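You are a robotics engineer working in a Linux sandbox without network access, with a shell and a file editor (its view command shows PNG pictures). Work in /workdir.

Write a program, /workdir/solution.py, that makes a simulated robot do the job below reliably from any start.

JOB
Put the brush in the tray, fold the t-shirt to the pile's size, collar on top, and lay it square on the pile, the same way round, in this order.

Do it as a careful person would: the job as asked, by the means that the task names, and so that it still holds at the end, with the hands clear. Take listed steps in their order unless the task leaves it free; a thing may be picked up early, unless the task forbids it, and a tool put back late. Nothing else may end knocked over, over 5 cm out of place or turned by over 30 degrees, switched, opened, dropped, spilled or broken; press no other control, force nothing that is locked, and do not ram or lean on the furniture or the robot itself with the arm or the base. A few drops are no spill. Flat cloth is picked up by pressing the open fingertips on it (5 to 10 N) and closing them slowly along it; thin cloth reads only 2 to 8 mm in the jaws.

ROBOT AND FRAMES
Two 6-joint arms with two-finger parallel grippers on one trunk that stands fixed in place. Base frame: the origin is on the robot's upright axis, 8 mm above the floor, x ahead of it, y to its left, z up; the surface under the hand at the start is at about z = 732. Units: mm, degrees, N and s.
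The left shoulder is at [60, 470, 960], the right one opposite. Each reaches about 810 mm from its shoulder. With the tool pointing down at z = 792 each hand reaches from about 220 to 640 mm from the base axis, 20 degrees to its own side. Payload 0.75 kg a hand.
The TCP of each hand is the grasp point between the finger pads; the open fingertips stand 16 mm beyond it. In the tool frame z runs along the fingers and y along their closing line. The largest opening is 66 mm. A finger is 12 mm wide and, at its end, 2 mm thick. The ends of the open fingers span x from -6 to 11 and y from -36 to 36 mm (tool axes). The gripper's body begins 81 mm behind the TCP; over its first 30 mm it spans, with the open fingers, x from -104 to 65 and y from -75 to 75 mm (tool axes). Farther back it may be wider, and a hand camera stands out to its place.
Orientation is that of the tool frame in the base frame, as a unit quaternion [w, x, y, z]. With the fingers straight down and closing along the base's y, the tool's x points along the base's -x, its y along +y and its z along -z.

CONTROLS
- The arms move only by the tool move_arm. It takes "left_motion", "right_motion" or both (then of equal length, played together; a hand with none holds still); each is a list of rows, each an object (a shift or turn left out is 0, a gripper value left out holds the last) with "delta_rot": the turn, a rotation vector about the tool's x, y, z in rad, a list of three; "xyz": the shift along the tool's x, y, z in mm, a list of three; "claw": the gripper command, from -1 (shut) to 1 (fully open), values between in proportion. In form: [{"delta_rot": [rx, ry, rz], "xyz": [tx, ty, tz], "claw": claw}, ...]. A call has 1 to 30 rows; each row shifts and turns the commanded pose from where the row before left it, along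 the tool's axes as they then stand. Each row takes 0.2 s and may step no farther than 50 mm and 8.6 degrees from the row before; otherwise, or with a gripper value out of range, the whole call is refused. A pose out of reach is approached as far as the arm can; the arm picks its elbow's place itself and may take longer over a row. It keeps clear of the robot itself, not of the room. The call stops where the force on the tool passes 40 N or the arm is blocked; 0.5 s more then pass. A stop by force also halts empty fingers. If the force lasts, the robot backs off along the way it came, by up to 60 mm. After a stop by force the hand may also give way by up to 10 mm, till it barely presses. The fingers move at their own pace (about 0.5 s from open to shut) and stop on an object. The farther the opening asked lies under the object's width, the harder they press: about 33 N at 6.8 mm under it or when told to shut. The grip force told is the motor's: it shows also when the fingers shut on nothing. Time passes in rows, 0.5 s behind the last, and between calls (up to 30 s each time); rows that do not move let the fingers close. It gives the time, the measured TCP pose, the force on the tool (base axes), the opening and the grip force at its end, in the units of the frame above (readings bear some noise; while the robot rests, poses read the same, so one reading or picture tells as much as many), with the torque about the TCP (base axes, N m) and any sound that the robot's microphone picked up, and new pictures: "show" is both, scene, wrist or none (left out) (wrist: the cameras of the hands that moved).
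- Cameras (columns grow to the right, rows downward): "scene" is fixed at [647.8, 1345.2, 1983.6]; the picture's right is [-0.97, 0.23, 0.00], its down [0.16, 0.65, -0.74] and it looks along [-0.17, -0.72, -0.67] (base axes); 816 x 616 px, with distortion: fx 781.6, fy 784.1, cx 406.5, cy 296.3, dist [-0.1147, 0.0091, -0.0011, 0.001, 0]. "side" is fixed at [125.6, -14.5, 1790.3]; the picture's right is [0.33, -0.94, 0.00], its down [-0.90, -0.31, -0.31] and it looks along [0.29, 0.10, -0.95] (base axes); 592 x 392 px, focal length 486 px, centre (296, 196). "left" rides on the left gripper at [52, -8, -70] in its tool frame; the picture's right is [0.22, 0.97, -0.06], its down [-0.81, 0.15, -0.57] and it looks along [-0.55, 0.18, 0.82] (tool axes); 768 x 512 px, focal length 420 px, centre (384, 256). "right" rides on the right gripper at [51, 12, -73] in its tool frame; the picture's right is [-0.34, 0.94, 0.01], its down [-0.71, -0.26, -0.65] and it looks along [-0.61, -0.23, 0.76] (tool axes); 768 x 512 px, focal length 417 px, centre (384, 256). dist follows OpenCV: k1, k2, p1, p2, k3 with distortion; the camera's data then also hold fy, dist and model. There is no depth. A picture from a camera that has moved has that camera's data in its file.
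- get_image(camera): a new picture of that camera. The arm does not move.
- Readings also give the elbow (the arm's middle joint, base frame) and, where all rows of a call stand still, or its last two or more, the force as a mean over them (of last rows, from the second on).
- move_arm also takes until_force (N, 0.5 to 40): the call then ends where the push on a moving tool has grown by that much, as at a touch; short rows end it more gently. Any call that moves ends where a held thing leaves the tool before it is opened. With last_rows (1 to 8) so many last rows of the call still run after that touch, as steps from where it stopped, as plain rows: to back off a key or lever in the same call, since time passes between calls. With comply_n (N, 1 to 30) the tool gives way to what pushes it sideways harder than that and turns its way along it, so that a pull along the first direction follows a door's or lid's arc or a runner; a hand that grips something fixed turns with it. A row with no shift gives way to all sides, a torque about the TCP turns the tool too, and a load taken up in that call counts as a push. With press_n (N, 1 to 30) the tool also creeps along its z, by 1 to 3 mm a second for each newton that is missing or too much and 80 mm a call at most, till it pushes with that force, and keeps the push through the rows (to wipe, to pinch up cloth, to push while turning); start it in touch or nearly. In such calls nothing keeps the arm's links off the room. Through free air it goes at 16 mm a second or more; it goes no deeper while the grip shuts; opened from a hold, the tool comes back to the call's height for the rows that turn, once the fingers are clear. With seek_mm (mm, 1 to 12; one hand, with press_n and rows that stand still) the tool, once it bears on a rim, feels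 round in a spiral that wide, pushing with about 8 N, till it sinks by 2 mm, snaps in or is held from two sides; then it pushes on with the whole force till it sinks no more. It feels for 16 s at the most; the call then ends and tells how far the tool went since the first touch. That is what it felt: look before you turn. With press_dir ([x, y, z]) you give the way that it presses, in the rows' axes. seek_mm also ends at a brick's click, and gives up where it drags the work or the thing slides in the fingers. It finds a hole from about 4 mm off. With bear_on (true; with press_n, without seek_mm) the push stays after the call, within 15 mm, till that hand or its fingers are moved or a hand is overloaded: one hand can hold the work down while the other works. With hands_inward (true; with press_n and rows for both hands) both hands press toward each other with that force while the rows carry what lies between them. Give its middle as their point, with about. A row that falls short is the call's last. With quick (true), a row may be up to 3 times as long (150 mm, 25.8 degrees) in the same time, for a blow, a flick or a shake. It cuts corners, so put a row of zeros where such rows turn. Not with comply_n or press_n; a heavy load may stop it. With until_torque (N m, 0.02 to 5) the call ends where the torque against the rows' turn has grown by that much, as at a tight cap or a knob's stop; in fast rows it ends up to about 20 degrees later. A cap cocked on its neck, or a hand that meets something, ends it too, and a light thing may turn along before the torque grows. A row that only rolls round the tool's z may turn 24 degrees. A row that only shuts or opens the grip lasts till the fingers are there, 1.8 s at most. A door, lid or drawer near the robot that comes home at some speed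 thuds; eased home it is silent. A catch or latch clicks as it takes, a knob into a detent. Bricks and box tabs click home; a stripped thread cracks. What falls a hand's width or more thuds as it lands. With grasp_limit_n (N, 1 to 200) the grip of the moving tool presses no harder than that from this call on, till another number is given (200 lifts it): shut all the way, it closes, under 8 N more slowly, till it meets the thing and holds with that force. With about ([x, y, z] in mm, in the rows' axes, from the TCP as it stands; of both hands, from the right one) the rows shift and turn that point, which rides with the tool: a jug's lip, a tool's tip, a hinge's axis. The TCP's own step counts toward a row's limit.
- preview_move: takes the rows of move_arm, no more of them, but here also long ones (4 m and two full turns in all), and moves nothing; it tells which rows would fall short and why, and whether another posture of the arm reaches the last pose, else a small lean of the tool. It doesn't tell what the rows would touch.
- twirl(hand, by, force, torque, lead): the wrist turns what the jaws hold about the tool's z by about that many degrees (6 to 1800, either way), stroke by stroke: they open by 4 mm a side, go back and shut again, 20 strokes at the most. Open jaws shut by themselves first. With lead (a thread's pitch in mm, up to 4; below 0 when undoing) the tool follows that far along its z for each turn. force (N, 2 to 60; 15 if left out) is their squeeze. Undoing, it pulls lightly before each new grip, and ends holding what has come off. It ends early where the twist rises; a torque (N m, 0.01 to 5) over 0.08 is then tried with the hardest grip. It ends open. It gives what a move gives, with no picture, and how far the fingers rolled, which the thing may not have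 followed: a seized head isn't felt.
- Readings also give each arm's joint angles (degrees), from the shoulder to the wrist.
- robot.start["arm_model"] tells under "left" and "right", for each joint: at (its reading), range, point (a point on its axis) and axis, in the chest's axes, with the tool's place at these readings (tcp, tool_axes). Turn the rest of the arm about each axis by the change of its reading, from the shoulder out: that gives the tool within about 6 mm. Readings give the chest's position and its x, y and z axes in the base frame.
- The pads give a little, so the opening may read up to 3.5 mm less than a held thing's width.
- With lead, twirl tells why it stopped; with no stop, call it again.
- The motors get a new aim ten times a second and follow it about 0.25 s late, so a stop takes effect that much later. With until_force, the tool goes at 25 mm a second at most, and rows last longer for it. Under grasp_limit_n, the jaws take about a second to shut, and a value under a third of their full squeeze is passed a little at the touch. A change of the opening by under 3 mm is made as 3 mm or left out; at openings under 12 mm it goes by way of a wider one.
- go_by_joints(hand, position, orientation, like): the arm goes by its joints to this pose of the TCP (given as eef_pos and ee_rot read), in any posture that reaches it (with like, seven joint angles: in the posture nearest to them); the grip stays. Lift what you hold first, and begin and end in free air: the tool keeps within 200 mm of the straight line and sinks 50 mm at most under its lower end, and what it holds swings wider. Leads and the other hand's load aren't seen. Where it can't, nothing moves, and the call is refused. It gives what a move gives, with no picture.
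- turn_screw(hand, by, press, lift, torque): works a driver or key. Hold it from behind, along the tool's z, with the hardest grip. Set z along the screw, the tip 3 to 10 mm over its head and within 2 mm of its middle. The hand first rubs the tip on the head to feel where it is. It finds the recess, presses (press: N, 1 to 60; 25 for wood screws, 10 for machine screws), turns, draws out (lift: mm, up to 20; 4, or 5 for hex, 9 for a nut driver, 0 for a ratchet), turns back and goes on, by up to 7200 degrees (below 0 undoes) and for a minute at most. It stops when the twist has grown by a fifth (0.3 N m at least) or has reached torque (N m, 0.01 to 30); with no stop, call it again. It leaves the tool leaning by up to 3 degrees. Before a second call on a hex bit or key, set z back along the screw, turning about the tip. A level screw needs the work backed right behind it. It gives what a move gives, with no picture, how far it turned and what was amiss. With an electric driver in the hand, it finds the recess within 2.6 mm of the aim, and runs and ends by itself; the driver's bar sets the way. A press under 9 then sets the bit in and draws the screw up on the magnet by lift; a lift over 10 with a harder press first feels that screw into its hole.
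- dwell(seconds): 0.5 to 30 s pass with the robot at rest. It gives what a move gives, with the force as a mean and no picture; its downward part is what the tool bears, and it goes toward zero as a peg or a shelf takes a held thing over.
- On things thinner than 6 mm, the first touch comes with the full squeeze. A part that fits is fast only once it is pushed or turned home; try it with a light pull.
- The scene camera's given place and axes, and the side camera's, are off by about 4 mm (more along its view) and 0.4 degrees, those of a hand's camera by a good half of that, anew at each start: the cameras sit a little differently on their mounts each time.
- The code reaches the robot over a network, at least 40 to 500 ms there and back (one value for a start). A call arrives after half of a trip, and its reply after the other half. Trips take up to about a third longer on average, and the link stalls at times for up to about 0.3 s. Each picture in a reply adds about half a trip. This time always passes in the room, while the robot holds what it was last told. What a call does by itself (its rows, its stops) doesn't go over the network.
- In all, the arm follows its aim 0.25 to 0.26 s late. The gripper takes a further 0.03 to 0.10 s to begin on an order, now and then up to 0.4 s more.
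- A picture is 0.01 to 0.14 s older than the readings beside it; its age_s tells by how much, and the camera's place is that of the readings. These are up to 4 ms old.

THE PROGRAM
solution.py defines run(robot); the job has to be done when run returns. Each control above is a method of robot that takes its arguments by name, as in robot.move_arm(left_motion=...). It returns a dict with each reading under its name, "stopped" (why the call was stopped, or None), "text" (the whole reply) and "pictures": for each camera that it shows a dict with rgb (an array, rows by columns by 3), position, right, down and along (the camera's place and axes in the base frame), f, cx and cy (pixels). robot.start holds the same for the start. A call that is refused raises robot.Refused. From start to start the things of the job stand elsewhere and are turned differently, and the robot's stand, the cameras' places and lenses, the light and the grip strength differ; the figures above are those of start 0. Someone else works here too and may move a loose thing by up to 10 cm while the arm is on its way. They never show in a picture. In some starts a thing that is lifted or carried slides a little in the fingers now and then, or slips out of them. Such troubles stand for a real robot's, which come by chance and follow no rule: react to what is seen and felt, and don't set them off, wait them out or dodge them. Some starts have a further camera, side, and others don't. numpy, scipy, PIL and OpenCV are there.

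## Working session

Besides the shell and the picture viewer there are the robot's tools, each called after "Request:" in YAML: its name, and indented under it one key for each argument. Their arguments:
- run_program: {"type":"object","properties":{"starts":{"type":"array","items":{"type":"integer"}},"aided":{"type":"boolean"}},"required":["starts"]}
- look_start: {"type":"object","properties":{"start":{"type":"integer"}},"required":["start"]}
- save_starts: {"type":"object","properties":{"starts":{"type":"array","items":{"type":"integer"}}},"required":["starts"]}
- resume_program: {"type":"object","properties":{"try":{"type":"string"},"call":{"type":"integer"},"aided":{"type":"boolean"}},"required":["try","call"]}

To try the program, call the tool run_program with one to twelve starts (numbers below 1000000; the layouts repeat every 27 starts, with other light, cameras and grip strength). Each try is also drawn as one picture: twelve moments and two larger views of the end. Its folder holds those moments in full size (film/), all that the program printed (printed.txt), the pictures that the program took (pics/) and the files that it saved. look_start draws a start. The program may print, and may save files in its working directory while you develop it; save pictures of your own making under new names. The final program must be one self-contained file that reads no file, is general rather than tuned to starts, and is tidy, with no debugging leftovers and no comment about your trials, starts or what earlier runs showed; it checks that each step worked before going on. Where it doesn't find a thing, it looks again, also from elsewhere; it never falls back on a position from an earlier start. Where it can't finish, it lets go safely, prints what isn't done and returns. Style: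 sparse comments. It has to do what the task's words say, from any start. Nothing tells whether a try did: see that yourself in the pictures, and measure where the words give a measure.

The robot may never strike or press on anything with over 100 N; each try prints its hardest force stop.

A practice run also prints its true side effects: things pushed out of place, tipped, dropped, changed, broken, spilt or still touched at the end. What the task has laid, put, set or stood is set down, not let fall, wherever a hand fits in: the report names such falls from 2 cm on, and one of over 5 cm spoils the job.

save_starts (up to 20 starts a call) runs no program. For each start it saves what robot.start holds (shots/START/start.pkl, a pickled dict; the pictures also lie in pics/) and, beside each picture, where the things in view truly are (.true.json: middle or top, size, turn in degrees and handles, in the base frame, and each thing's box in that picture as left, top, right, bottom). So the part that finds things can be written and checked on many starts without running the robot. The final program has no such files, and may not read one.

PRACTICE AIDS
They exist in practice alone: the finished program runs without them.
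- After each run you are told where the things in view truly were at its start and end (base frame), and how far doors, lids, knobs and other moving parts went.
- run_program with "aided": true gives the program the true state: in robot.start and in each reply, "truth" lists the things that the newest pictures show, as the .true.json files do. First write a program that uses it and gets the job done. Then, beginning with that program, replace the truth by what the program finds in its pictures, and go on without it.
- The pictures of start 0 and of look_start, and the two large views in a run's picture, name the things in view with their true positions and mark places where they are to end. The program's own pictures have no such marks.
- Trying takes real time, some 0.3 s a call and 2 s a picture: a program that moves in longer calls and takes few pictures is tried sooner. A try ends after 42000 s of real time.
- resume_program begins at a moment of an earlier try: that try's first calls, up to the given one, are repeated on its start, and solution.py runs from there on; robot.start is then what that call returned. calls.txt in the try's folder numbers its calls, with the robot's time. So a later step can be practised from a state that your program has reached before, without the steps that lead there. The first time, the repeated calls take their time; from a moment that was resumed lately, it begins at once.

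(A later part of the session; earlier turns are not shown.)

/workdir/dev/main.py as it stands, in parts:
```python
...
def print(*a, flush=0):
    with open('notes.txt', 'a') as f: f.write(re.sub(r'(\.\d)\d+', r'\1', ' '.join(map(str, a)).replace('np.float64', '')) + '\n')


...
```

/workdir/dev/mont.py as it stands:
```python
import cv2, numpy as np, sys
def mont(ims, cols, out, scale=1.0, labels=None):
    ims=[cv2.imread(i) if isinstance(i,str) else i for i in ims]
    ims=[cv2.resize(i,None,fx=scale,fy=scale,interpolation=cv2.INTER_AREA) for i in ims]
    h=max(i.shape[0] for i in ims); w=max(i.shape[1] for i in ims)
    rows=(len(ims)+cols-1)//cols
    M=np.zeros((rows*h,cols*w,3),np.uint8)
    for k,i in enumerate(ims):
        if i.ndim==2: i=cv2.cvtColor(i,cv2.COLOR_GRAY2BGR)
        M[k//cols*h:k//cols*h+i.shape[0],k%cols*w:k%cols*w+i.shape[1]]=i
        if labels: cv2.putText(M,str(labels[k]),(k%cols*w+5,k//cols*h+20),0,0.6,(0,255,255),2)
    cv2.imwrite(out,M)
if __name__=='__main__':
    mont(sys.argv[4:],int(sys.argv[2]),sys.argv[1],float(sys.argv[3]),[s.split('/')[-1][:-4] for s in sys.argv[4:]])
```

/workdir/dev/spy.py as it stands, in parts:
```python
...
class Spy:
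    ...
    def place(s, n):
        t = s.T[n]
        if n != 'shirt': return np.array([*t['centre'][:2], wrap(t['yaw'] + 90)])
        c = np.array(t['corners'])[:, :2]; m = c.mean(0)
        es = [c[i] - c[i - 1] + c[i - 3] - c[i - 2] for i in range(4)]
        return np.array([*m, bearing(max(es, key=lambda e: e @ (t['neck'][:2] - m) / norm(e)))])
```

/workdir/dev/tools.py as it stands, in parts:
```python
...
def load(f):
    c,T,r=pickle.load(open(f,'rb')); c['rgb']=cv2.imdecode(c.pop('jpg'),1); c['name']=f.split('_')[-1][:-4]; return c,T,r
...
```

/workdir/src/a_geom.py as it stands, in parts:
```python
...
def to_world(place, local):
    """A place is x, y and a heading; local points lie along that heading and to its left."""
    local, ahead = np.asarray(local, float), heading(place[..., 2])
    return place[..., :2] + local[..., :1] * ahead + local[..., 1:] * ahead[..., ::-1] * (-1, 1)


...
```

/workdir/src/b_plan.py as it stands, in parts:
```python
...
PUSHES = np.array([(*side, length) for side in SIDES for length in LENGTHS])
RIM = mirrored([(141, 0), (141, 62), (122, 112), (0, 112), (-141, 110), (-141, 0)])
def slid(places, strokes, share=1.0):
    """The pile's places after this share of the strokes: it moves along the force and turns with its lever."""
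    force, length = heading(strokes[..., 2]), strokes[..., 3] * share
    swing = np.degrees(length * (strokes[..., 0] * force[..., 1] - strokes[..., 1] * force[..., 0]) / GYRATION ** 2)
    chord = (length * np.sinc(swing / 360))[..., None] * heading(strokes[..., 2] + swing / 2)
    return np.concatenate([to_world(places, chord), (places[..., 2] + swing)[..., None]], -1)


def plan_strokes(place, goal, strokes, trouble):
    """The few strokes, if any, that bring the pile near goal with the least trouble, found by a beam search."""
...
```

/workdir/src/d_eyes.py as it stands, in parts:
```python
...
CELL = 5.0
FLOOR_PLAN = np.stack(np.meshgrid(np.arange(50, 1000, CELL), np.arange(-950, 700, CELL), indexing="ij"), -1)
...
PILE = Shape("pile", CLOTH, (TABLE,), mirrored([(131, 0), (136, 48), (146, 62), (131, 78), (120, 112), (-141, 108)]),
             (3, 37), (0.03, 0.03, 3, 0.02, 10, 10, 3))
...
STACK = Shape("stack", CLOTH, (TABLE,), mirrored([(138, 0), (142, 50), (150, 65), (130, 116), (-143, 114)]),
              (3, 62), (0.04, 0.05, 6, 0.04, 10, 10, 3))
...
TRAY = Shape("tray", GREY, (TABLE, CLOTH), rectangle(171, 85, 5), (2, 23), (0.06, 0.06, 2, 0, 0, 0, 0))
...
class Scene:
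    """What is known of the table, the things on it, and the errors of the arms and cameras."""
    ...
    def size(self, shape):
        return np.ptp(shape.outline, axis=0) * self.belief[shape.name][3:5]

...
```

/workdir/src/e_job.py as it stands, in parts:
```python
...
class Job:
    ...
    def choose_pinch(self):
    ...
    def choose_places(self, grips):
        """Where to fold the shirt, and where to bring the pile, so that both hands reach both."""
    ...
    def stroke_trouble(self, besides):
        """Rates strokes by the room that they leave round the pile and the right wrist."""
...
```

```bash
cd /workdir && cat src/d_eyes.py
```

```text
# ---------------------------------------------------------------- seeing

HIDDEN, TABLE, CLOTH, WOOD, GREY, OTHER = range(6)
CELL = 5.0
FLOOR_PLAN = np.stack(np.meshgrid(np.arange(50, 1000, CELL), np.arange(-950, 700, CELL), indexing="ij"), -1)
FINGER = np.array([[x, y, 3] for x in (-8, 13) for y in (-3, 6)] + [[x, y, -60] for x in (-28, 28) for y in (-2, 45)])

# Nominal outlines (mm, a collar toward +x) and the heights of foot and rim. The fit may stretch an outline
# along and across, raise its rim, taper it, and shift and turn its foot, each by about as much as give says.
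Shape = namedtuple("Shape", "name label ground outline heights give")
SHIRT = Shape("t-shirt", CLOTH, (TABLE,), mirrored([(146, 0), (151, 50), (162, 69), (139, 112), (139, 214), (94, 214),
                                                    (20, 324), (-95, 251), (-82, 215), (-141, 215)]),
              (1, 6), (0.02, 0.02, 1, 0, 0, 0, 0))
PILE = Shape("pile", CLOTH, (TABLE,), mirrored([(131, 0), (136, 48), (146, 62), (131, 78), (120, 112), (-141, 108)]),
             (3, 37), (0.03, 0.03, 3, 0.02, 10, 10, 3))
FOLDED = Shape("folded t-shirt", CLOTH, (TABLE,), mirrored([(146, 0), (151, 50), (162, 69), (139, 114), (-141, 114)]),
               (2, 12), (0.04, 0.1, 4, 0.05, 0, 0, 0))
STACK = Shape("stack", CLOTH, (TABLE,), mirrored([(138, 0), (142, 50), (150, 65), (130, 116), (-143, 114)]),
              (3, 62), (0.04, 0.05, 6, 0.04, 10, 10, 3))
BRUSH = Shape("brush", WOOD, (TABLE, CLOTH, GREY), rectangle(125, 42, 3), (22, 34), (0.06, 0.06, 2, 0, 0, 0, 0))
TRAY = Shape("tray", GREY, (TABLE, CLOTH), rectangle(171, 85, 5), (2, 23), (0.06, 0.06, 2, 0, 0, 0, 0))


def grown(mask, size):
    return cv2.dilate(mask.astype(np.uint8), cv2.getStructuringElement(cv2.MORPH_ELLIPSE, (size, size))) > 0


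def opened(mask, size):
    return grown(~grown(~mask, size), size)


def covered(outline):
    cells = np.round((outline - FLOOR_PLAN[0, 0]) / CELL).astype(np.int32)
    return cv2.fillPoly(np.zeros(FLOOR_PLAN.shape[:2], np.uint8), [cells[:, ::-1].copy()], 1) > 0


def room_map(blocked):
    """A function giving the distance of points from the blocked cells of the floor plan."""
    room = CELL * cv2.distanceTransform((~blocked).astype(np.uint8), cv2.DIST_L2, 5).clip(0, 200)

    def at(xy):
        cells = np.round((xy - FLOOR_PLAN[0, 0]) / CELL).astype(int).clip(0, np.array(room.shape) - 1)
        return room[cells[..., 0], cells[..., 1]]
    return at


def commonest(samples):
    counts, bounds = np.histogram(samples[:, 0], 100, (-1, 1))
    peak = bounds[np.convolve(counts, [1, 2, 3, 2, 1], "same").argmax()] + 0.01
    return np.median(samples[abs(samples[:, 0] - peak) < 0.06], 0)


class Belief:
    """A Gaussian estimate of named groups of unknowns."""

    def __init__(self):
        self.mean, self.cov, self.slots = np.zeros(0), np.zeros((0, 0)), {}

    def __getitem__(self, name):
        return self.mean[self.slots[name]]

    def assume(self, name, mean, doubt):
        """Starts the leading unknowns of a group afresh."""
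        if name not in self.slots:
            self.slots[name] = len(self.mean) + np.arange(len(mean))
            self.mean, self.cov = np.pad(self.mean, (0, len(mean))), np.pad(self.cov, (0, len(mean)))
        slots = self.slots[name][:len(mean)]
        self.cov[slots], self.cov[:, slots] = 0, 0
        self.mean[slots], self.cov[slots, slots] = mean, np.square(doubt)

    def learn(self, rounds):
        """Gauss-Newton steps; each round lists terms (groups, function of them giving misfits in sigmas)."""
        prior, cov = self.mean, self.cov
        for terms in rounds:
            weight, pull = np.zeros_like(cov), np.zeros_like(prior)
            for names, misfit in terms:
                slots = np.concatenate([self.slots[n] for n in names])
                cuts = np.cumsum([len(self.slots[n]) for n in names])[:-1]
                free = cov[slots, slots] > 0
                errors = misfit(*np.split(self.mean[slots], cuts))
                slopes = np.array([misfit(*np.split(self.mean[slots] + nudge, cuts)) - errors
                                   for nudge in 1e-4 * np.eye(len(slots))[free]]) / 1e-4
                weight[np.ix_(slots[free], slots[free])] += slopes @ slopes.T
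                pull[slots[free]] -= slopes @ errors
            self.cov = np.linalg.solve(np.eye(len(cov)) + cov @ weight, cov)
            self.mean = prior + self.cov @ (pull + weight @ (self.mean - prior))


class View:
    """A picture, with its pixels sorted by colour, and the camera that took it."""

    def __init__(self, belief, name, picture, pose=None, width=OPEN):
        self.belief, self.name = belief, name
        self.groups = (name,) if pose is None else (name, name + " arm")
        self.joints = None if pose is None else linkage(name, *pose)
        self.position = np.array(picture["position"], float)
        self.axes = np.stack([picture[k] for k in ("right", "down", "along")], 1)
        self.focal = np.array([picture["f"], picture.get("fy") or picture["f"]])
        self.centre = np.array([picture["cx"], picture["cy"]]) - 0.5
        self.dist = np.zeros(5) if picture.get("dist") is None else np.array(picture["dist"], float)
        red, green, blue = np.log(cv2.split(cv2.GaussianBlur(picture["rgb"].astype(np.float32), (0, 0), 1.0) + 3))
        self.colours = np.dstack([blue - red, green - (red + blue) / 2, (red + green + blue) / 3])
        self.fingers = np.zeros(red.shape, np.uint8)
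        for side in () if pose is None else (-1, 1):
            finger = pose.tip + (FINGER + (0, width / 2, 0)) * (1, side, 1) @ pose.axes.T
            pixels = self.pixels((finger - self.position) @ self.axes)
            cv2.fillConvexPoly(self.fingers, cv2.convexHull(pixels.astype(np.int32)), 1)
        self.labels = None

    def camera(self, mount, arm=None):
        position = self.position + self.axes @ mount[3:]
        axes = self.axes @ Rotation.from_rotvec(mount[:3], degrees=True).as_matrix()
        swing, shift = (np.eye(3), 0) if arm is None else misread(self.joints, arm)
        return swing @ position + shift, swing @ axes

    def believed(self):
        return self.camera(*(self.belief[g] for g in self.groups))

    def pixels(self, d):
        x, y = np.moveaxis(d[..., :2] / np.maximum(d[..., 2:], 1), -1, 0)
        k1, k2, p1, p2, k3 = self.dist
        r = np.minimum(x * x + y * y, 1)
        scale = 1 + r * (k1 + r * (k2 + r * k3)) + np.clip(2 * (p1 * y + p2 * x), -0.1, 0.1)
        return np.stack([x * scale + p2 * r, y * scale + p1 * r], -1) * self.focal + self.centre

    def from_above(self, image, z):
        """The image laid out on the floor plan, as if all in it were at height z."""
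        position, axes = self.believed()
        pixels = self.pixels((FLOOR_PLAN - position[:2]) @ axes[:2] + (z - position[2]) * axes[2])
        return cv2.remap(image, pixels.clip(-9, 9999).astype(np.float32), None, cv2.INTER_NEAREST)

    def bright_colours(self, z):
        in_front = (abs(FLOOR_PLAN - (480, -60)) < (250, 520)).all(-1)
        colours = self.from_above(self.colours, z)[in_front]
        return colours[(colours[:, 2] > np.percentile(self.colours[..., 2], 90) - 0.8) & (abs(colours[:, 1]) < 0.22)]

    def classify(self, table, cloth):
        blue = (self.colours[..., 0] - table[0]) / (cloth[0] - table[0])
        green = self.colours[..., 1] - table[1] - blue.clip(0, 1) * (cloth[1] - table[1])
        light = self.colours[..., 2] - table[2]
        plain = abs(green) < 0.13
        rules = [(WOOD, (blue < -0.38) & (light > -1.0) & (abs(green) < 0.3)),
                 (TABLE, plain & (blue < 0.26) & (light > -0.7)),
                 (CLOTH, plain & (blue > 0.76) & (light > -0.7)),
                 (HIDDEN, self.fingers > 0),
                 (TABLE, plain & (blue < 0.15) & (light > -1.3)),
                 (CLOTH, plain & (blue > 0.82) & (light > -1.3)),
                 (GREY, plain & (blue > 0.3) & (light < 0))]
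        self.labels = np.select([r[1] for r in rules], [r[0] for r in rules], OTHER).astype(np.uint8)

    def edges(self, shape):
        """Pairs of lines of sight: on the border of a shape's colour, and a pixel farther in."""
        inner, outer = (cv2.distanceTransform((~opened(mask, 3)).astype(np.uint8), cv2.DIST_L2, 3)
                        for mask in (self.labels == shape.label, np.isin(self.labels, shape.ground)))
        inside = inner < outer
        edge = grown(inside, 3) & grown(~inside, 3) & (inner < 4) & (outer < 4) & grown(opened(inside, 9), 5)
        blurred = cv2.GaussianBlur(inside.astype(np.float32), (0, 0), 2.5)
        inward = np.stack([cv2.Sobel(blurred, -1, *order)[edge] for order in ((1, 0), (0, 1))], -1)
        pixels = np.argwhere(edge)[:, ::-1]
        if not len(pixels):
            return np.zeros((2, 0, 3))
        flat = (np.stack([pixels, pixels + inward]) - self.centre) / self.focal
        flat = cv2.undistortPoints(flat.reshape(-1, 1, 2), np.eye(3), self.dist).reshape(2, -1, 2)
        return np.dstack([flat, np.ones(flat.shape[:2])])


def hits(camera, rays, z):
    position, rays = camera[0], rays @ camera[1].T
    return position[:2] + rays[..., :2] * ((z - position[2]) / np.minimum(rays[..., 2], -0.05))[..., None]


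def on_shape(shape, values, table, camera, rays, level):
    """Where lines of sight pass a thing, in its outline's coordinates; level runs from its foot (0) to its rim (1)."""
    z = table + shape.heights[0] + level * (shape.heights[1] + values[5] - shape.heights[0])
    local = to_local(values, hits(camera, rays, z))
    local = np.where(np.less(level, 0.5)[..., None], to_local(values[7:], local), local) / values[3:5]
    return local * (1 - values[6] * local[..., :1] / 140 * (0, 1))


class Scene:
    """What is known of the table, the things on it, and the errors of the arms and cameras."""

    def __init__(self):
        self.belief, self.palettes = Belief(), {}
        self.belief.assume("table", [TABLE_HEIGHT], [10])
        for name in ("scene", "side"):
            self.belief.assume(name, np.zeros(6), [0.3, 0.3, 0.3, 3, 3, 6])
        for h in HANDS:
            self.belief.assume(h, np.zeros(6), [0.2, 0.2, 0.2, 1.5, 1.5, 3])
            self.belief.assume(h + " arm", np.zeros(9), [3, 2, 2, 5, 2, 4, 4, 4, 3])
            tips = [SHOULDER[h] + point(r * heading(-SIDE[h] * a), -200) for r in (380, 560) for a in (10, 50)]
            self.belief.learn([[self.nearly_true(h, Pose(tip, down())) for tip in tips]])

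    @staticmethod
    def nearly_true(hand, pose):
        def misfit(errors):
            swing, shift = misread(linkage(hand, *pose), errors)
            return (swing @ pose.tip + shift - pose.tip) / 6
        return (hand + " arm",), misfit

    @property
    def table(self):
        return self.belief["table"][0]

    def place(self, shape):
        return self.belief[shape.name][:3]

    def outline(self, shape):
        return to_world(self.place(shape), shape.outline * self.belief[shape.name][3:5])

    def size(self, shape):
        return np.ptp(shape.outline, axis=0) * self.belief[shape.name][3:5]

    def top(self, shape):
        return self.table + shape.heights[1] + self.belief[shape.name][5] + 3

    def learn_colours(self, views):
        """Each camera's colours of the table and the cloth: the commonest warm one and the commonest blue one."""
        for name in {v.name for v in views}:
            colours = np.vstack([v.bright_colours(self.table) for v in views if v.name == name])
            warm = colours[colours[:, 0] < 0.03]
            table = commonest(warm) if len(warm) > 100 else np.array([-0.25, 0.03, 4.9])
            blue = colours[colours[:, 0] > table[0] + 0.42]
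            self.palettes[name] = table, commonest(blue) if len(blue) > 100 else table + (0.6, -0.05, 0)
        for view in views:
            view.classify(*self.palettes[view.name])

    def search(self, shape, views, near=None, within=150, angles=range(-90, 90, 10), besides=(), holding=()):
        """The best score (1 is perfect) and place for a shape in the views seen from above."""
        labels = np.array([v.from_above(v.labels, self.table + 0.8 * shape.heights[1]) for v in views])
        own = np.isin(labels, [s.label for s in (shape, *holding)])
        yes, no = own.sum(0), (np.isin(labels, (TABLE, CLOTH)) & ~own).sum(0)
        evidence = ((yes - no) / np.maximum(yes + no, 1)).astype(np.float32)
        for other in besides:
            evidence[covered(self.outline(other))] = 0
        allowed = True if near is None else norm(FLOOR_PLAN - near[:2]) < within
        radius = int(norm(shape.outline).max() / CELL) + 6
        window = CELL * np.mgrid[-radius:radius + 1, -radius:radius + 1].reshape(2, -1).T
        depth = nearest_on(shape.outline, window)[0].reshape(2 * radius + 1, -1)
        found = []
        for angle in angles:
            turned = cv2.warpAffine(depth, cv2.getRotationMatrix2D((radius, radius), angle, 1), depth.shape, borderValue=-99)
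            inside, around = (cv2.filter2D(evidence, -1, part / part.sum(), borderType=cv2.BORDER_CONSTANT)
                              for part in (turned > 5, abs(turned + 16) < 10))
            scores = np.minimum(inside, (inside - around) / 2) * allowed
            found.append((scores.max(), *FLOOR_PLAN.reshape(-1, 2)[scores.argmax()], angle))
        return max(found)[0], np.array(max(found)[1:])

    def edge_term(self, shape, view, rays, gate):
        """Matches a view's edges to a thing's outline, about one for every 8 mm, and gives their misfit."""
        values, camera, levels = self.belief[shape.name], view.believed(), np.linspace(0, 1, 4)
        passing = on_shape(shape, values, self.table, camera, rays[:, :, None], levels)
        _, keep = np.unique(np.round(passing[0, :, -1] / 10) @ (1, 1000), return_index=True)
        keep = keep[norm(passing[0, keep, -1]) < norm(shape.outline).max() + 2 * gate + 40]
        rays, (spots, inner) = rays[0, keep], passing[:, keep].reshape(2, -1, 2)
        depth, spot, normal = nearest_on(shape.outline, spots)
        level = depth.reshape(-1, 4).argmax(1)
        pick = 4 * np.arange(len(level)) + level
        inward = (inner - spots)[pick]
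        steepness = -(rays @ camera[1][2]) / norm(rays)
        good = (abs(depth[pick]) < 2 * gate) & (steepness > 0.3) & (dot(inward, normal[pick]) > 0.7 * norm(inward))
        rays, level, pick = rays[good], levels[level[good]], pick[good]
        grain = (camera[0][2] - self.table) / steepness[good] ** 2 / view.focal[0]
        sigma = np.hypot(3 + 40 * shape.give[3], 2 * grain) * np.hypot(1, 2 * depth[pick] / gate) * max(1, gate / 12)

        def misfit(values, table, *errors):
            return dot(on_shape(shape, values, table, view.camera(*errors), rays, level) - spot[pick], normal[pick]) / sigma
        return (shape.name, "table", *view.groups), misfit, depth[pick]

    def refine(self, shape, views, gates=(14, 8, 5, 4)):
        """Fits all unknowns to the shape's edges in these views; gives about how many of them agree."""
        edges = [(view, view.edges(shape)) for view in views]
        self.belief.learn([self.edge_term(shape, *edge, gate)[:2] for edge in edges] for gate in gates)
        return sum(np.exp(-(self.edge_term(shape, *edge, 4)[2] / 2.5) ** 2).sum() for edge in edges)

    def suppose(self, shape, place):
        if shape.name not in self.belief.slots:
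            self.belief.assume(shape.name, [0, 0, 0, 1, 1, 0, 0, 0, 0, 0], [0, 0, 0, *shape.give])
        self.belief.assume(shape.name, place, [20, 20, 10])

    def find(self, shape, views, gates=(14, 8, 5, 4), turns=(0,), **where):
        """Searches for a shape and fits it; of several turns, keeps the one that its edges bear out."""
        score, place = self.search(shape, views, **where)
        self.score = score
        if score < 0.58:
            return False
        self.suppose(shape, place)
        belief, fits = self.belief, []
        mean, cov = belief.mean, belief.cov
        for angle in turns:
            belief.mean, belief.cov = mean.copy(), cov.copy()
            self.suppose(shape, place + (0, 0, angle))
            fits.append((self.refine(shape, views, gates), belief.mean, belief.cov))
        self.fits = [round(f[0]) for f in fits]
        _, belief.mean, belief.cov = max(fits, key=lambda fit: fit[0])
        return True

    def chart(self, views):
        """The cells of the floor plan that most views show as free table, and those behind them that are not."""
        ballots = {}
        for view in views:
            labels = view.from_above(view.labels, self.table)
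            plain = view.from_above(view.colours[..., 2], self.table) < self.palettes[view.name][0][2] + 0.22
            ballot = opened((labels == TABLE) & plain, 5), np.isin(labels, (TABLE, GREY, OTHER))
            ballots.setdefault(tuple(view.position.round()), []).append(ballot)
        free, seen = np.sum([np.any(ballot, 0) for ballot in ballots.values()], 0)
        clear = free > 0.42 * seen
        for shape in (SHIRT, PILE, BRUSH, TRAY):
            clear |= grown(covered(self.outline(shape)), 9)
        parts = cv2.connectedComponents(clear.astype(np.uint8))[1]
        clear = ~opened(parts != np.bincount(parts[clear]).argmax(), 5)
        return clear, ~clear & (np.cumsum(clear, 0) > 8)
```

```bash
cd /workdir && cat dev/spy.py dev/main.py dev/offline.py dev/all.sh dev/sum.sh dev/last.sh dev/strokes.py dev/tools.py dev/crop.py; ls runs | tr '\n' ' '; df -h /workdir | tail -1
```

```text
# ---------------------------------------------------------------- development only
import os, pickle, time
np.set_printoptions(linewidth=200, suppress=True, precision=1)


class Spy:
    """Wraps the robot: logs stops, keeps the truth, stores pictures."""
    def __init__(s, robot):
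        s.r = robot; s.start = robot.start; s.Refused = robot.Refused; s.T = {}; s.t0 = time.time(); s.n = 0; s.calls = 0
        s.last = robot.start; s.tag = 'start'; s.note(robot.start); globals()['SPY'] = s

    def note(s, r):
        for t in r.get('truth', []):
            n = t['name']
            if n == 'tray' and 'top' in t: continue
            if n == 'blue work t-shirt': n = 'shirt'
            if n.startswith('folded'): continue
            s.T[n] = t
        zt = s.T.get('tray', {}).get('foot_top_z', [738])[0]
        for t in r.get('truth', []):
            if t['name'].startswith('folded'): s.T['pile' if t['centre'][2] > zt + 21 else 'pile0'] = t
        for c, p in (r.get('pictures') or {}).items():
            q = dict(p); q['jpg'] = cv2.imencode('.png', q.pop('rgb'), [cv2.IMWRITE_PNG_COMPRESSION, 1])[1]
            pickle.dump((q, dict(s.T), {k: v for k, v in s.last.items() if k not in ('pictures', 'truth', 'arm_model')}), open('snap_%03d_%s_%s.pkl' % (s.n, s.tag, c), 'wb')); s.n += 1

    def __getattr__(s, name):
        def call(**kw):
            r = getattr(s.r, name)(**kw); s.calls += 1
            if 'left_eef_pos' in r:
                s.last = r
                odd = [l[:170] for l in r['text'].split('\n') if not l.startswith(('left_', 'right_', 't:', 'chest', 'stops so far', 'hardest press')) and 'allow a turn' not in l and 'pics/' not in l and 'truth' not in l]
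                if odd: print('   !', s.calls, s.tag, odd)
                pickle.dump((name, kw, {k: v for k, v in r.items() if k != 'pictures'}), open('log.pkl', 'ab'))
            s.note(r)
            return r
        return call

    def log(s, tag, hs=HANDS, aim=None):
        r = s.last; s.tag = tag; o = []
        for h in hs:
            ax = Rotation.from_quat(np.roll(r[h + '_ee_rot'], -1)).as_matrix(); tip = r[h + '_eef_pos'] + 16 * ax[:, 2]
            o.append('%s %s%s F%s w%.1f g%.0f' % (h[0], tip.round().astype(int), ' e%s' % (tip - aim[h].tip).round().astype(int) if aim else '', np.round(r[h + '_ft_force']).astype(int), r[h + '_width'], r[h + '_finger_force']))
        print('%-7s #%d t=%.0f/%d' % (tag, s.calls, r['t'], time.time() - s.t0), *o, flush=True)

    def place(s, n):
        t = s.T[n]
        if n != 'shirt': return np.array([*t['centre'][:2], wrap(t['yaw'] + 90)])
        c = np.array(t['corners'])[:, :2]; m = c.mean(0)
        es = [c[i] - c[i - 1] + c[i - 3] - c[i - 2] for i in range(4)]
        return np.array([*m, bearing(max(es, key=lambda e: e @ (t['neck'][:2] - m) / norm(e)))])


def errs(job):
    W = job.scene; T = SPY.T; o = []
    if 'tray' in T: o.append('zt%+.0f' % (W.table - T['tray']['foot_top_z'][0]))
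    for sh, n in ((FOLDED if FOLDED.name in W.belief.slots else SHIRT, 'shirt'), (job.pile, 'pile'), (BRUSH, 'brush'), (TRAY, 'tray')):
        if n in T and sh.name in W.belief.slots and (n == 'pile' or n == 'shirt' and SPY.tag == 'folded' or job.spot is None):
            e = W.place(sh) - SPY.place(n) - [0, 0, 90 * (n == 'tray')]; e[2] = wrap(e[2], 180 if n in ('brush', 'tray') else 360)
            o.append('%s%s%s' % (n[0], e.round().astype(int), W.size(sh).round().astype(int) if n in ('shirt', 'pile') else ''))
    return ' '.join(o)


def stackinfo():
    T = SPY.T; p = SPY.place('pile'); o = 'pile %s' % p.round()
    if 'pile0' in T: q = SPY.place('pile0'); o += ' low %s %d' % (to_local(p, q[:2]).round(), wrap(q[2] - p[2]))
    s = T['shirt']; f = p if norm(p[:2] - s['centre'][:2]) < 100 else SPY.place('shirt')
    if SPY.tag == 'tracked' and f is not p: return o
    return o + ' | shirt %s corners %s neck %s top %d' % (SPY.place('shirt').round(), to_local(f, np.array(s['corners'])[:, :2]).round().astype(int).tolist(), to_local(f, s['neck'][:2]).round(), s['top_z'] - T['tray']['foot_top_z'][0])


def NOTE(job, tag, goals=None, cams=(), *more):
    SPY.tag = tag
    for c in cams: SPY.get_image(camera=c)
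    A = getattr(job, 'arms', job); o = ['%s e%s F%s w%.1f g%.0f' % (h[0], (A.pose(h).tip - g.tip).round().astype(int), np.round(A.state[h + '_ft_force']).astype(int), A.width(h), A.state[h + '_finger_force']) for h, g in (goals or {}).items()]
    if tag in ('folded', 'tracked', 'stacked') and 'pile' in SPY.T: o += [errs(job), stackinfo()]
    print('%-7s #%d t=%.0f/%d' % (tag, SPY.calls, A.state['t'], time.time() - SPY.t0), *[' '.join(str(x).split()).replace('[ ', '[').replace(', ', ',').replace('. ', ' ').replace('.]', ']') for x in (*o, *more)], flush=True)


import re
def print(*a, flush=0):
    with open('notes.txt', 'a') as f: f.write(re.sub(r'(\.\d)\d+', r'\1', ' '.join(map(str, a)).replace('np.float64', '')) + '\n')


def run(robot):
    S = Spy(robot); job = Job(S); steps = STEPS
    cfg = eval(open('/workdir/dev/cfg.py').read())
    if robot.start['t'] > 1:
        st = pickle.load(open('/workdir/runs/%s/ck_%s.pkl' % cfg['resume'], 'rb')); steps = STEPS[STEPS.index(cfg['resume'][1]) + 1:]
        vars(job.scene.belief).update(st['belief']); job.scene.palettes = st['pal']; job.arms.command = {h: Pose(*p) for h, p in st['cmd'].items()}
        vars(job).update(st['job']); S.calls = st['calls']; S.T = st['T']; S.start = dict(robot.start, pictures={'side': 0})
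    if cfg.get('noside'): S.start = dict(S.start, pictures={k: v for k, v in S.start['pictures'].items() if k != 'side'})
    if cfg.get('exp'): exec(open('/workdir/dev/exp.py').read(), globals()); return EXP(job)
    for step in steps:
        if step in cfg.get('skip', ()): continue
        S.tag = step
        try: getattr(job, step)()
        except Trouble as e:
            print('TROUBLE', step, e); return
        job.arms.state = S.dwell(seconds=.5)
        pickle.dump(dict(belief=vars(job.scene.belief), pal=job.scene.palettes, cmd={h: tuple(p) for h, p in job.arms.command.items()}, calls=S.calls, T=S.T,
                         job={k: v for k, v in vars(job).items() if k not in ('robot', 'scene', 'arms', 'pile')}), open('ck_%s.pkl' % step, 'wb'))
        print('== %s #%d t=%.0f/%d' % (step, S.calls, job.arms.state['t'], time.time() - S.t0), errs(job) if step in STEPS[:2] else '', flush=True)
        if step == cfg.get('stop'): return
# plans all layouts from the truth, without the robot
import sys,time; sys.path.insert(0,'/workdir/dev'); from truth import truth
exec(''.join(open('/workdir/src/%s.py'%n).read() for n in 'a_geom b_plan c_arms d_eyes e_job'.split())+open('/workdir/dev/spy.py').read())
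LEAN=[]
def NOTE(job,tag,g=None,c=(),*m):
    if tag=='lean': LEAN.append('%d/%.0f'%(abs(m[0][1]),m[1]))
def make(i):
    T=truth(i); S=Spy.__new__(Spy); S.T=T; q=shifted(S.place('shirt'),20,490,180); T['pile']=T['piles'][-1] if T['piles'] else dict(centre=q,yaw=q[2]-90)
    J=Job.__new__(Job); J.scene=W=Scene(); J.obstacles={}; J.pile=PILE; B=W.belief
    B.mean[B.slots['table']]=T['tray']['foot_top_z'][0]
    W.suppose(SHIRT,S.place('shirt')); W.suppose(PILE,S.place('pile')); W.suppose(TRAY,S.place('tray')+[0,0,90]); W.suppose(BRUSH,S.place('brush'))
    J.obstacles['tray']=W.place(TRAY),W.size(TRAY)/2,W.table+45
    J.right_limit=W.outline(PILE)[:,1].min()-75; home=W.place(PILE); sh=W.place(SHIRT); L=to_local(sh,FLOOR_PLAN)
    clear=(L[...,0]<178)&(L[...,0]>-480)&(L[...,1]<680)&(L[...,1]>-500)
    clear&=~covered(to_world(shifted(home,146+25+100,-45),rectangle(200,170)))&~covered(to_world(shifted(sh,-350,100),rectangle(100,300)))
    J.clear,J.clutter=clear,~clear&(np.cumsum(clear,0)>8); J.home=home
    return J
if __name__=='__main__':
  for i in map(int,sys.argv[1:]):
    J=make(i); W=J.scene; t=time.time(); grips=J.choose_pinch(); c=J.choose_places(grips); t1=time.time()
    W.suppose(FOLDED,J.spot+(0,0,90*J.collar_side)); goal=J.dock+(0,0,90*J.collar_side); o=[]
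    for pile,a,b,tab,bes in ((PILE,J.home,goal,DRAGS,[FOLDED]),(STACK,goal,shifted(J.home,-4),PUSHES,[])):
        J.pile=pile; tr=J.stroke_trouble(bes); plan=plan_strokes(a,b,tab,tr); p=a; cs=[]; LEAN.clear()
        for s in plan:
            cs.append(round(tr(p[None],s[None])[0]))
            if pile is STACK:
                lean,flip,roll=np.array(list(itertools.product(range(10,41,5),(1,-1),range(-30,31,10)))).T
                ps=slid(p,s,np.linspace(0,1,12)); ps=np.vstack([shifted(p,*(-28*heading(s[2]))),ps,shifted(ps[-1],*(-24*heading(s[2])))])
                J.stroke_path(ps,s[:2],W.table+9,np.column_stack([s[2]+90*(1-flip),flip*lean,roll]),((lean-35)/11)**2+(roll/20)**2)
            p=slid(p,s)
        o.append('%s e%d/%d %s'%(cs,norm((p-b)[:2]),wrap(p[2]-b[2]),' '.join(LEAN)))
    W.suppose(PILE,goal); c2=J.second_route()[0]
    print(i,*([J.home.round().astype(int),list(grips.values()),J.spot.astype(int),J.dock.astype(int),'%.0f %.0f'%(c,c2),'t%.0f+%.0f'%(t1-t,time.time()-t1)] if os.environ.get('P') else o),flush=True)
cd /workdir/dev; (OMP_NUM_THREADS=1 python3 offline.py $(seq 0 13) > /tmp/o1 2>&1 &  OMP_NUM_THREADS=1 python3 offline.py $(seq 14 26) > /tmp/o2 2>&1; wait); cat /tmp/o1 /tmp/o2 | sed 's/  */ /g; s/\[ /[/g; s/, /,/g'
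for d in /workdir/runs/$1; do echo "--- ${d##*/}"; grep "${2:-TROUBLE\|!\|^brush\|^plan\|^pinch\|^laid\|^folded\|^shut2\|^stacked\|^square}" $d/notes.txt | sed 's/ out of reach, approached as far as the arm can: row [0-9]*//; s/ F\[[^]]*\]//g; s/ t=[0-9/]*//; s/  */ /g' | cut -c1-200; echo "strokes $(grep -c ^stroke $d/notes.txt)" $(grep ^tracked $d/notes.txt | tail -1 | sed 's/.*pile/pile/') $(tail -1 $d/notes.txt | cut -c1-40); done
cd /workdir; d=$(ls -d runs/* | tail -1); echo $d; cat $d/notes.txt | sed 's/ t=[0-9/]*//; s/ out of reach, approached as far as the arm can: row [0-9]*//' | cut -c1-${1:-220}
exec(open('/workdir/dev/replay.py').read())
import re
def nums(s): return np.array([float(x) for x in re.findall(r'-?\d+\.?\d*',s)])
def strokes(*pats):
  for f in files(*[p+'/notes.txt' for p in pats]):
    prev=None; cur=None; stack=False
    for l in open(f):
        if l.startswith(('stacked',)): stack=True
        if l.startswith('stroke'):
            cur=dict(s=np.array(eval(l[l.index('[['):l.index(']]')+2])[0]),to=nums(l.split(' to ')[1]),e=[],run=f.split('/')[-2],call=l.split()[1])
        if l.startswith('lean') and cur: cur['lean']=nums(l.split('[')[1].split(']')[0])
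        if l.startswith(('pushed','drawn')) and cur: cur['e']=nums(l.split(' e[')[1].split(' w')[0]); cur['push']=l.startswith('pushed')
        if l.startswith(('tracked','folded','stacked')) and ' pile [' in l:
            p=nums(l.split(' pile [')[1].split('|')[0]); err=nums(l.split(' p[')[1].split(']')[0])
            if cur and prev is not None: yield dict(cur,a=prev[0],b=p,err=prev[1])
            prev=p,err; cur=None
if __name__=='__main__':
  for d in strokes(*sys.argv[2:]):
    if d.get('push')!=(sys.argv[1]=='p'): continue
    a,b,s=d['a'],d['b'],d['s']; pred=slid(np.zeros(3),s.astype(float)); act=np.append(to_local(a[:3],b[:2]),wrap(b[2]-a[2]))
    print(d['run'].replace('_start','/'),d['call'],*[' '.join(str(np.round(x).astype(int)).split()).replace('[ ','[') for x in (s,d.get('lean',0),pred,act,d['e'],a[3:],b[3:]-a[3:])])
import sys,glob,pickle,cv2,numpy as np
sys.path.insert(0,'/workdir/dev')
from mont import mont
np.set_printoptions(linewidth=200,suppress=True,precision=1)
def load(f):
    c,T,r=pickle.load(open(f,'rb')); c['rgb']=cv2.imdecode(c.pop('jpg'),1); c['name']=f.split('_')[-1][:-4]; return c,T,r
def files(*gs): return [f for g in gs for f in sorted(glob.glob('/workdir/runs/'+g))]
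def log(run):
    f=open(files(run+'/log.pkl')[0],'rb'); o=[]
    while True:
        try: o.append(pickle.load(f))
        except EOFError: return o
def label(f): return f.split('/')[-2].split('start')[-1]+' '+f.split('snap_')[-1][:-4]
def bright(i): return np.clip(i*(215/np.percentile(i,98)),0,255).astype(np.uint8)
if __name__=='__main__':
    cols,S=map(int,sys.argv[1:3]); fs=files(*sys.argv[3:])
    mont([bright(cv2.resize(load(f)[0]['rgb'][:,:,::-1],(S,S*2//3),interpolation=cv2.INTER_AREA)) for f in fs],cols,'/tmp/a.png',1.0,[label(f) for f in fs])
# crops round the shirt: crop.py cols size span patterns...
exec(open('/workdir/dev/replay.py').read())
cols,S,span=map(int,sys.argv[1:4]); ims=[]; fs=files(*sys.argv[4:])
for f in fs:
    c,T,r=load(f); ax=np.stack([c[k] for k in('right','down','along')],1); d=(np.array(T['shirt']['centre'])-c['position'])@ax
    v=View(None,'scene',c); px=v.pixels(d); k=S/(span*c['f']/d[2])
    ims.append(bright(cv2.warpAffine(c['rgb'][:,:,::-1],np.array([[k,0,S/2-k*px[0]],[0,k,S/2-k*px[1]]]),(S,S),flags=cv2.INTER_CUBIC)))
mont(ims,cols,'/tmp/a.png',1.0,[label(f) for f in fs])
003_start0 004_start13 004_start14 004_start2 004_start3 005_start3 006_start4 007_start4 008_start4 009_start4 010_start0 011_start4 012_start4 013_start0 013_start9 014_start16 014_start24 014_start28 014_start35 014_start4 014_start7 015_start0 015_start16 015_start7 016_start0 017_start0 018_start0 019_start0 020_start0 021_start0 022_start1 022_start24 022_start5 023_start1 023_start16 023_start2 023_start9 024_start1 025_start1 026_start1 027_start1 028_start1 029_start1 030_start1 031_start2 032_start2 033_start1 034_start1 035_start1 036_start1 /dev/vda        252G  3.1G   79G   4% /
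```

```bash
cd /workdir && time P=1 sh dev/all.sh
```

```text
0 [423 -415 2] [112,-112] [480 126 15] [420 -240 0] 27 13 t6+1
1 [356 -409 5] [95,-112] [450 182 0] [420 -165 0] 34 18 t5+1
2 [454 -426 2] [112,-112] [480 126 15] [420 -240 0] 30 14 t6+1
3 [410 -462 12] [112,-112] [480 126 15] [420 -240 0] 25 12 t6+1
4 [353 -468 0] [95,-112] [480 126 15] [420 -240 0] 36 13 t6+1
5 [405 -515 -6] [-112,112] [600 126 -15] [420 -215 0] 32 19 t7+1
6 [441 -424 -3] [112,-112] [480 126 15] [420 -240 0] 25 14 t7+1
7 [386 -569 -9] [-112,95] [600 98 -15] [420 -240 0] 34 20 t6+1
8 [472 -626 7] [-112,112] [570 126 -15] [420 -215 0] 31 16 t7+1
9 [320 -656 -7] [-112,95] [570 98 -15] [400 -240 0] 56 25 t5+1
10 [381 -445 1] [112,-112] [480 126 15] [420 -240 0] 28 13 t6+1
11 [477 -421 -7] [112,-112] [480 126 15] [420 -240 0] 30 14 t6+1
12 [410 -492 2] [112,-95] [510 126 0] [420 -240 0] 38 19 t7+1
13 [434 -466 0] [112,-112] [510 126 15] [420 -240 0] 34 14 t6+1
14 [409 -459 0] [112,-112] [480 126 15] [420 -240 0] 30 13 t6+1
15 [432 -455 -1] [112,-112] [480 126 15] [420 -240 0] 30 14 t6+1
16 [375 -456 10] [95,-112] [480 126 15] [380 -240 -12] 32 14 t5+1
17 [445 -421 2] [112,-112] [480 126 15] [420 -240 0] 29 14 t6+1
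18 [420 -488 -2] [112,-112] [540 98 0] [380 -240 -12] 35 20 t6+1
19 [325 -529 1] [-112,112] [570 98 -15] [400 -240 0] 31 19 t7+1
20 [385 -430 -2] [112,-112] [480 126 15] [420 -240 0] 32 14 t7+1
21 [443 -445 -2] [112,-95] [480 126 15] [420 -240 0] 26 14 t7+1
22 [392 -477 -7] [112,-112] [600 98 -15] [420 -240 0] 41 21 t6+1
23 [410 -537 1] [-95,112] [510 126 -15] [420 -240 0] 32 16 t7+1
24 [503 -631 -2] [-112,80] [570 126 -15] [420 -215 0] 42 16 t4+1
25 [457 -430 3] [112,-112] [480 126 15] [420 -240 0] 28 14 t7+1
26 [401 -445 8] [112,-112] [480 126 15] [420 -240 0] 30 13 t6+1
real	1m44.826s
user	3m10.853s
sys	0m8.448s
```

```bash
cd /workdir && cat dev/truth.py dev/chart.py && python3 - <<'E'
import json,glob
for i in (1,4):
    seen={}
    for f in glob.glob('shots/%d/**/*.true.json'%i,recursive=True):
        d=json.load(open(f)); d=d if isinstance(d,list) else d.get('things',d)
        for t in d: seen[t['name']+str(t.get('centre',t.get('top')))]={k:v for k,v in t.items() if k not in('box','corners','points')}
    for v in seen.values(): print(i,str(v)[:230])
E
ls runs/*/ck_survey.pkl
```

```text
import json,glob,pickle,numpy as np
def truth(i):
    T={}
    for f in sorted(glob.glob(f'/workdir/shots/{i}/pics/*.true.json')):
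        for t in json.load(open(f))['things']:
            n=t['name']
            if n=='tray' and 'top' in t: n='traytop'
            if n.startswith('folded'): n='pile%d'%t['centre'][2]
            if n=='blue work t-shirt': n='shirt'
            T[n]=t
    ps=sorted(k for k in T if k.startswith('pile'))
    T['piles']=[T.pop(k) for k in ps]
    return T
def start(i): return pickle.load(open(f'/workdir/shots/{i}/start.pkl','rb'))
if __name__=='__main__':
  for i in range(4,30):
    T=truth(i); s=T['shirt']; c=np.array(s['corners']); o=np.array(s['own_corners'])
    I=lambda v:[int(x) for x in v]
    print(i,[k for k in T if k not in('shirt','tray','traytop','brush','piles')],'B',I(T['brush']['centre']),I(T['brush']['size']),T['brush']['yaw'],T['brush']['tilt'],'T',I(T['tray']['centre']),I(T['tray']['size']),T['tray']['yaw'],'S',I(s['centre']),'L%d W%d span%d'%(np.linalg.norm(c[0]-c[1]),np.linalg.norm(c[1]-c[2]),np.linalg.norm(o[2]-o[3])),I(s['neck']),s['top_z'],'P',[(I(p['centre']),p['yaw']) for p in T['piles']],[I(p['size']) for p in T['piles'][-1:]])
__name__='x'; exec(open('/workdir/dev/seg.py').read())
ims=[];labs=[]
for run in files('013*','014*')[:8]:
    W=Scene(); V=[v for v in views(W,run.split('/')[-1])[:20] if not(v.name=='side' and int(sys.argv[1]))]; W.learn_colours(V)
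    W.find(SHIRT,V,(50,35,25,16,10,6,4,4),angles=range(0,360,6)); W.find(PILE,V,angles=range(-90,90,8),turns=(0,180),besides=[SHIRT])
    W.find(BRUSH,V); W.find(TRAY,V,near=SHOULDER['left'],within=560)
    t=time.time(); W.clear,W.clutter=W.chart(V); print(run[-7:],len(V),round(time.time()-t,1))
    h=W.clear*0
    im=np.zeros(h.shape+(3,),np.uint8); im[W.clear]=(200,200,200); im[W.clutter]=(90,90,90); im[h>0]=cv2.applyColorMap((h*15).astype(np.uint8),cv2.COLORMAP_JET)[h>0]
    for n,t in V[-1].T.items():
        if 'size' in t and 'yaw' in t and 'centre' in t:
            o=to_world(np.array([*t['centre'][:2],t['yaw']]),rectangle(*t['size'][:2])); cv2.polylines(im,[np.round((o-FLOOR_PLAN[0,0])/CELL).astype(np.int32)[:,::-1].copy()],True,(255,0,255))
    ims.append(cv2.resize(im[::-1,::-1][:,20:310],None,fx=1.5,fy=1.5,interpolation=cv2.INTER_NEAREST)); labs.append(run[-7:])
mont(ims,4,'/tmp/a.png',1.0,labs)
1 {'name': 'brush', 'centre': [708.0, -141.0, 763.0], 'size': [45.0, 134.0, 39.0], 'yaw': 135.0, 'tilt': 0, 'foot_top_z': [743.0, 782.0]}
1 {'name': 'tray', 'top': [243.0, 384.0, 747.0], 'size': [159.0, 80.0], 'yaw': -89.0}
1 {'name': 'blue work t-shirt', 'centre': [383.0, 57.0, 748.0], 'top_z': 759.0, 'own_corners': [[244.0, -160.0, 745.0], [236.0, 268.0, 746.0], [343.0, 375.0, 746.0], [355.0, -263.0, 746.0]], 'lies_open': 0.59, 'neck': [235.0, 54.0, 
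1 {'name': 'tray', 'centre': [243.0, 384.0, 755.0], 'size': [169.0, 89.0, 23.0], 'yaw': -89.0, 'tilt': 0, 'foot_top_z': [743.0, 766.0]}
1 {'name': 'folded blue work t-shirt', 'centre': [356.0, -409.0, 775.0], 'size': [234.0, 303.0, 21.0], 'yaw': -85.0, 'tilt': 0, 'foot_top_z': [764.0, 786.0]}
1 {'name': 'folded blue work t-shirt', 'centre': [372.0, -415.0, 754.0], 'size': [234.0, 303.0, 21.0], 'yaw': -88.0, 'tilt': 0, 'foot_top_z': [741.0, 766.0]}
1 {'name': 'spray bottle', 'centre': [772.0, 85.0, 878.0], 'size': [111.0, 58.0, 270.0], 'yaw': 40.0, 'tilt': 0, 'foot_top_z': [743.0, 1013.0]}
4 {'name': 'brush', 'centre': [686.0, -326.0, 764.0], 'size': [40.0, 118.0, 34.0], 'yaw': -107.0, 'tilt': 0, 'foot_top_z': [747.0, 782.0]}
4 {'name': 'tray', 'top': [243.0, 352.0, 751.0], 'size': [152.0, 82.0], 'yaw': -90.0}
4 {'name': 'blue work t-shirt', 'centre': [377.0, 22.0, 752.0], 'top_z': 764.0, 'own_corners': [[233.0, -192.0, 749.0], [233.0, 237.0, 750.0], [343.0, 342.0, 750.0], [343.0, -297.0, 750.0]], 'lies_open': 0.59, 'neck': [229.0, 22.0, 
4 {'name': 'tray', 'centre': [243.0, 352.0, 759.0], 'size': [162.0, 91.0, 23.0], 'yaw': -90.0, 'tilt': 0, 'foot_top_z': [747.0, 770.0]}
runs/016_start0/ck_survey.pkl
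runs/022_start1/ck_survey.pkl
runs/022_start24/ck_survey.pkl
runs/022_start5/ck_survey.pkl
runs/023_start1/ck_survey.pkl
runs/023_start16/ck_survey.pkl
runs/023_start2/ck_survey.pkl
runs/023_start9/ck_survey.pkl
```

```bash
cd /workdir && cat > dev/ret.py <<'E'
# return plans on real charts: ret.py
import sys; sys.path.insert(0,'/workdir/dev'); __name__='x'; exec(open('/workdir/dev/offline.py').read())
from mont import mont
import glob
def real(run):
    st=pickle.load(open('/workdir/runs/%s/ck_survey.pkl'%run,'rb')); J=Job.__new__(Job); J.scene=W=Scene(); vars(W.belief).update(st['belief']); vars(J).update(st['job']); J.pile=PILE
    J.obstacles={'tray':(W.place(TRAY),W.size(TRAY)/2,W.table+45)}; J.home=W.place(PILE); return J
def draw(J,places,extra=()):
    im=np.zeros(J.clear.shape+(3,),np.uint8); im[J.clear]=200; im[J.clutter]=90; k=3
    im=cv2.resize(im,None,fx=k,fy=k,interpolation=cv2.INTER_NEAREST); px=lambda o:np.round((o-FLOOR_PLAN[0,0])/CELL*k).astype(np.int32)[...,::-1].copy()
    cv2.polylines(im,[px(to_world(J.home,RIM))],True,(0,160,0),2)
    for n,p in enumerate(places): cv2.polylines(im,[px(to_world(p,RIM))],True,(255-255*n//max(1,len(places)-1),0,255*n//max(1,len(places)-1)))
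    for a,b in extra: cv2.arrowedLine(im,tuple(map(int,px(a))),tuple(map(int,px(b))),(0,0,0),1)
    return np.ascontiguousarray(im[::-1,::-1][40*k:,110*k:290*k])
def walk(p,plan):
    ps=[p]; ex=[]
    for s in plan: ps.append(slid(ps[-1],s)); ex.append((to_world(ps[-2],s[:2]),to_world(ps[-1],s[:2])))
    return ps,ex
RUNS=[f.split('/')[-2] for f in sorted(glob.glob('/workdir/runs/*/ck_survey.pkl'))]
E
cat > /tmp/r1.py <<'E'
exec(open('/workdir/dev/ret.py').read())
ims=[];labs=[]
for run in RUNS:
    J=real(run); g=J.choose_pinch(); J.choose_places(g); J.pile=STACK; a=J.dock+(0,0,90*J.collar_side); tr=J.stroke_trouble([])
    plan=plan_strokes(a,J.home,PUSHES,tr); ps,ex=walk(a,plan)
    print(run,a,J.home.round(),plan.astype(int).tolist(),[round(tr(p[None],s[None])[0],1) for p,s in zip(ps,plan)],(ps[-1]-J.home).round())
    ims.append(draw(J,ps,ex)); labs.append(run)
mont(ims,3,'/tmp/a.png',1.0,labs)
E
python3 /tmp/r1.py
```

```text
Traceback (most recent call last):
  File "/tmp/r1.py", line 4, in <module>
    J=real(run); g=J.choose_pinch(); J.choose_places(g); J.pile=STACK; a=J.dock+(0,0,90*J.collar_side); tr=J.stroke_trouble([])
                   ~~~~~~~~~~~~~~^^
  File "<string>", line 1064, in choose_pinch
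  File "<string>", line 861, in hazards
AttributeError: 'Job' object has no attribute 'clutter'
```

View /tmp/a.png

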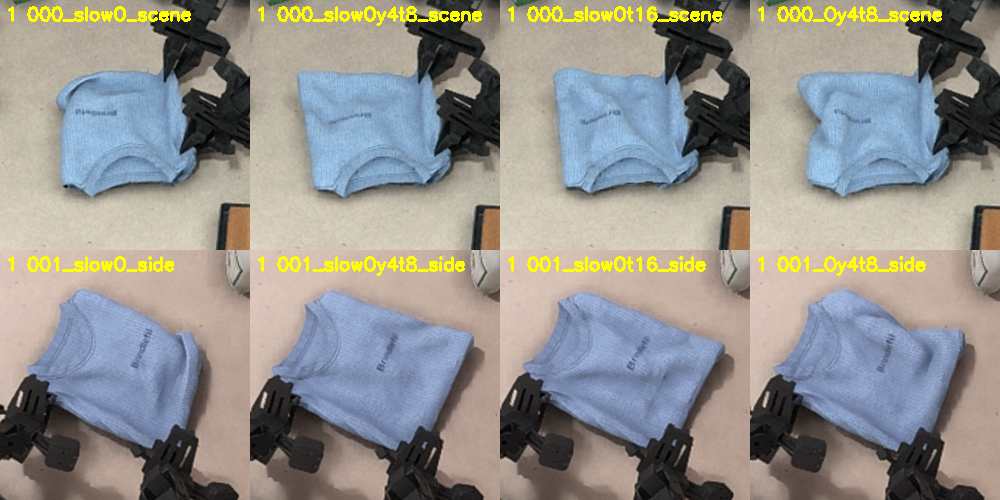

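```bash
cd /workdir && sed -i "s#runs/\*/ck_survey#runs/0[2-9]*/ck_survey#" dev/ret.py && python3 /tmp/r1.py
```

```text
022_start1 [ 420. -240.   90.] [ 351. -408.    6.] [[108, 117, -90, 32], [-108, -117, 90, 134], [50, 117, -90, 185], [-108, 117, -90, 58]] [np.float64(0.0), np.float64(0.1), np.float64(0.0), np.float64(0.0)] [ 1. 12.  1.]
022_start24 [ 420. -215.  -90.] [ 499. -625.   -2.] [[-146, -25, 0, 185], [-146, -55, 0, 158], [-80, 117, -90, 112]] [np.float64(0.2), np.float64(0.0), np.float64(0.0)] [ 5. -2.  0.]
022_start5 [ 420. -215.  -90.] [ 399. -514.   -5.] [[-146, -25, 0, 92], [-146, -82, 0, 92], [-80, 117, -90, 112], [-80, 117, -90, 32]] [np.float64(0.2), np.float64(0.0), np.float64(0.9), np.float64(0.0)] [-0.  0.  0.]
023_start1 [ 420. -240.   90.] [ 351. -408.    5.] [[108, 117, -90, 32], [-108, -117, 90, 134], [50, 117, -90, 158], [-50, 117, -90, 92]] [np.float64(0.0), np.float64(0.1), np.float64(0.0), np.float64(0.0)] [8. 3. 0.]
023_start16 [ 420. -240.   90.] [ 370. -453.   11.] [[152, 25, 180, 44], [152, -82, 180, 158], [108, 117, -90, 44], [152, -55, 180, 22]] [np.float64(0.0), np.float64(0.2), np.float64(0.0), np.float64(0.4)] [ -1. -17.   9.]
023_start2 [ 420. -240.   90.] [ 449. -425.    3.] [[-108, -117, 90, 58], [108, 117, -90, 158], [-25, 117, -90, 74]] [np.float64(0.7), np.float64(0.0), np.float64(0.0)] [-7. -4.  2.]
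023_start9 [ 420. -240.  -90.] [ 315. -655.   -6.] [[-146, 0, 0, 112], [-146, -82, 0, 134], [-25, 117, -90, 158], [-108, 117, -90, 58], [152, 55, 180, 22]] [np.float64(0.0), np.float64(0.0), np.float64(0.0), np.float64(0.0), np.float64(0.0)] [16.  5.  5.]
```

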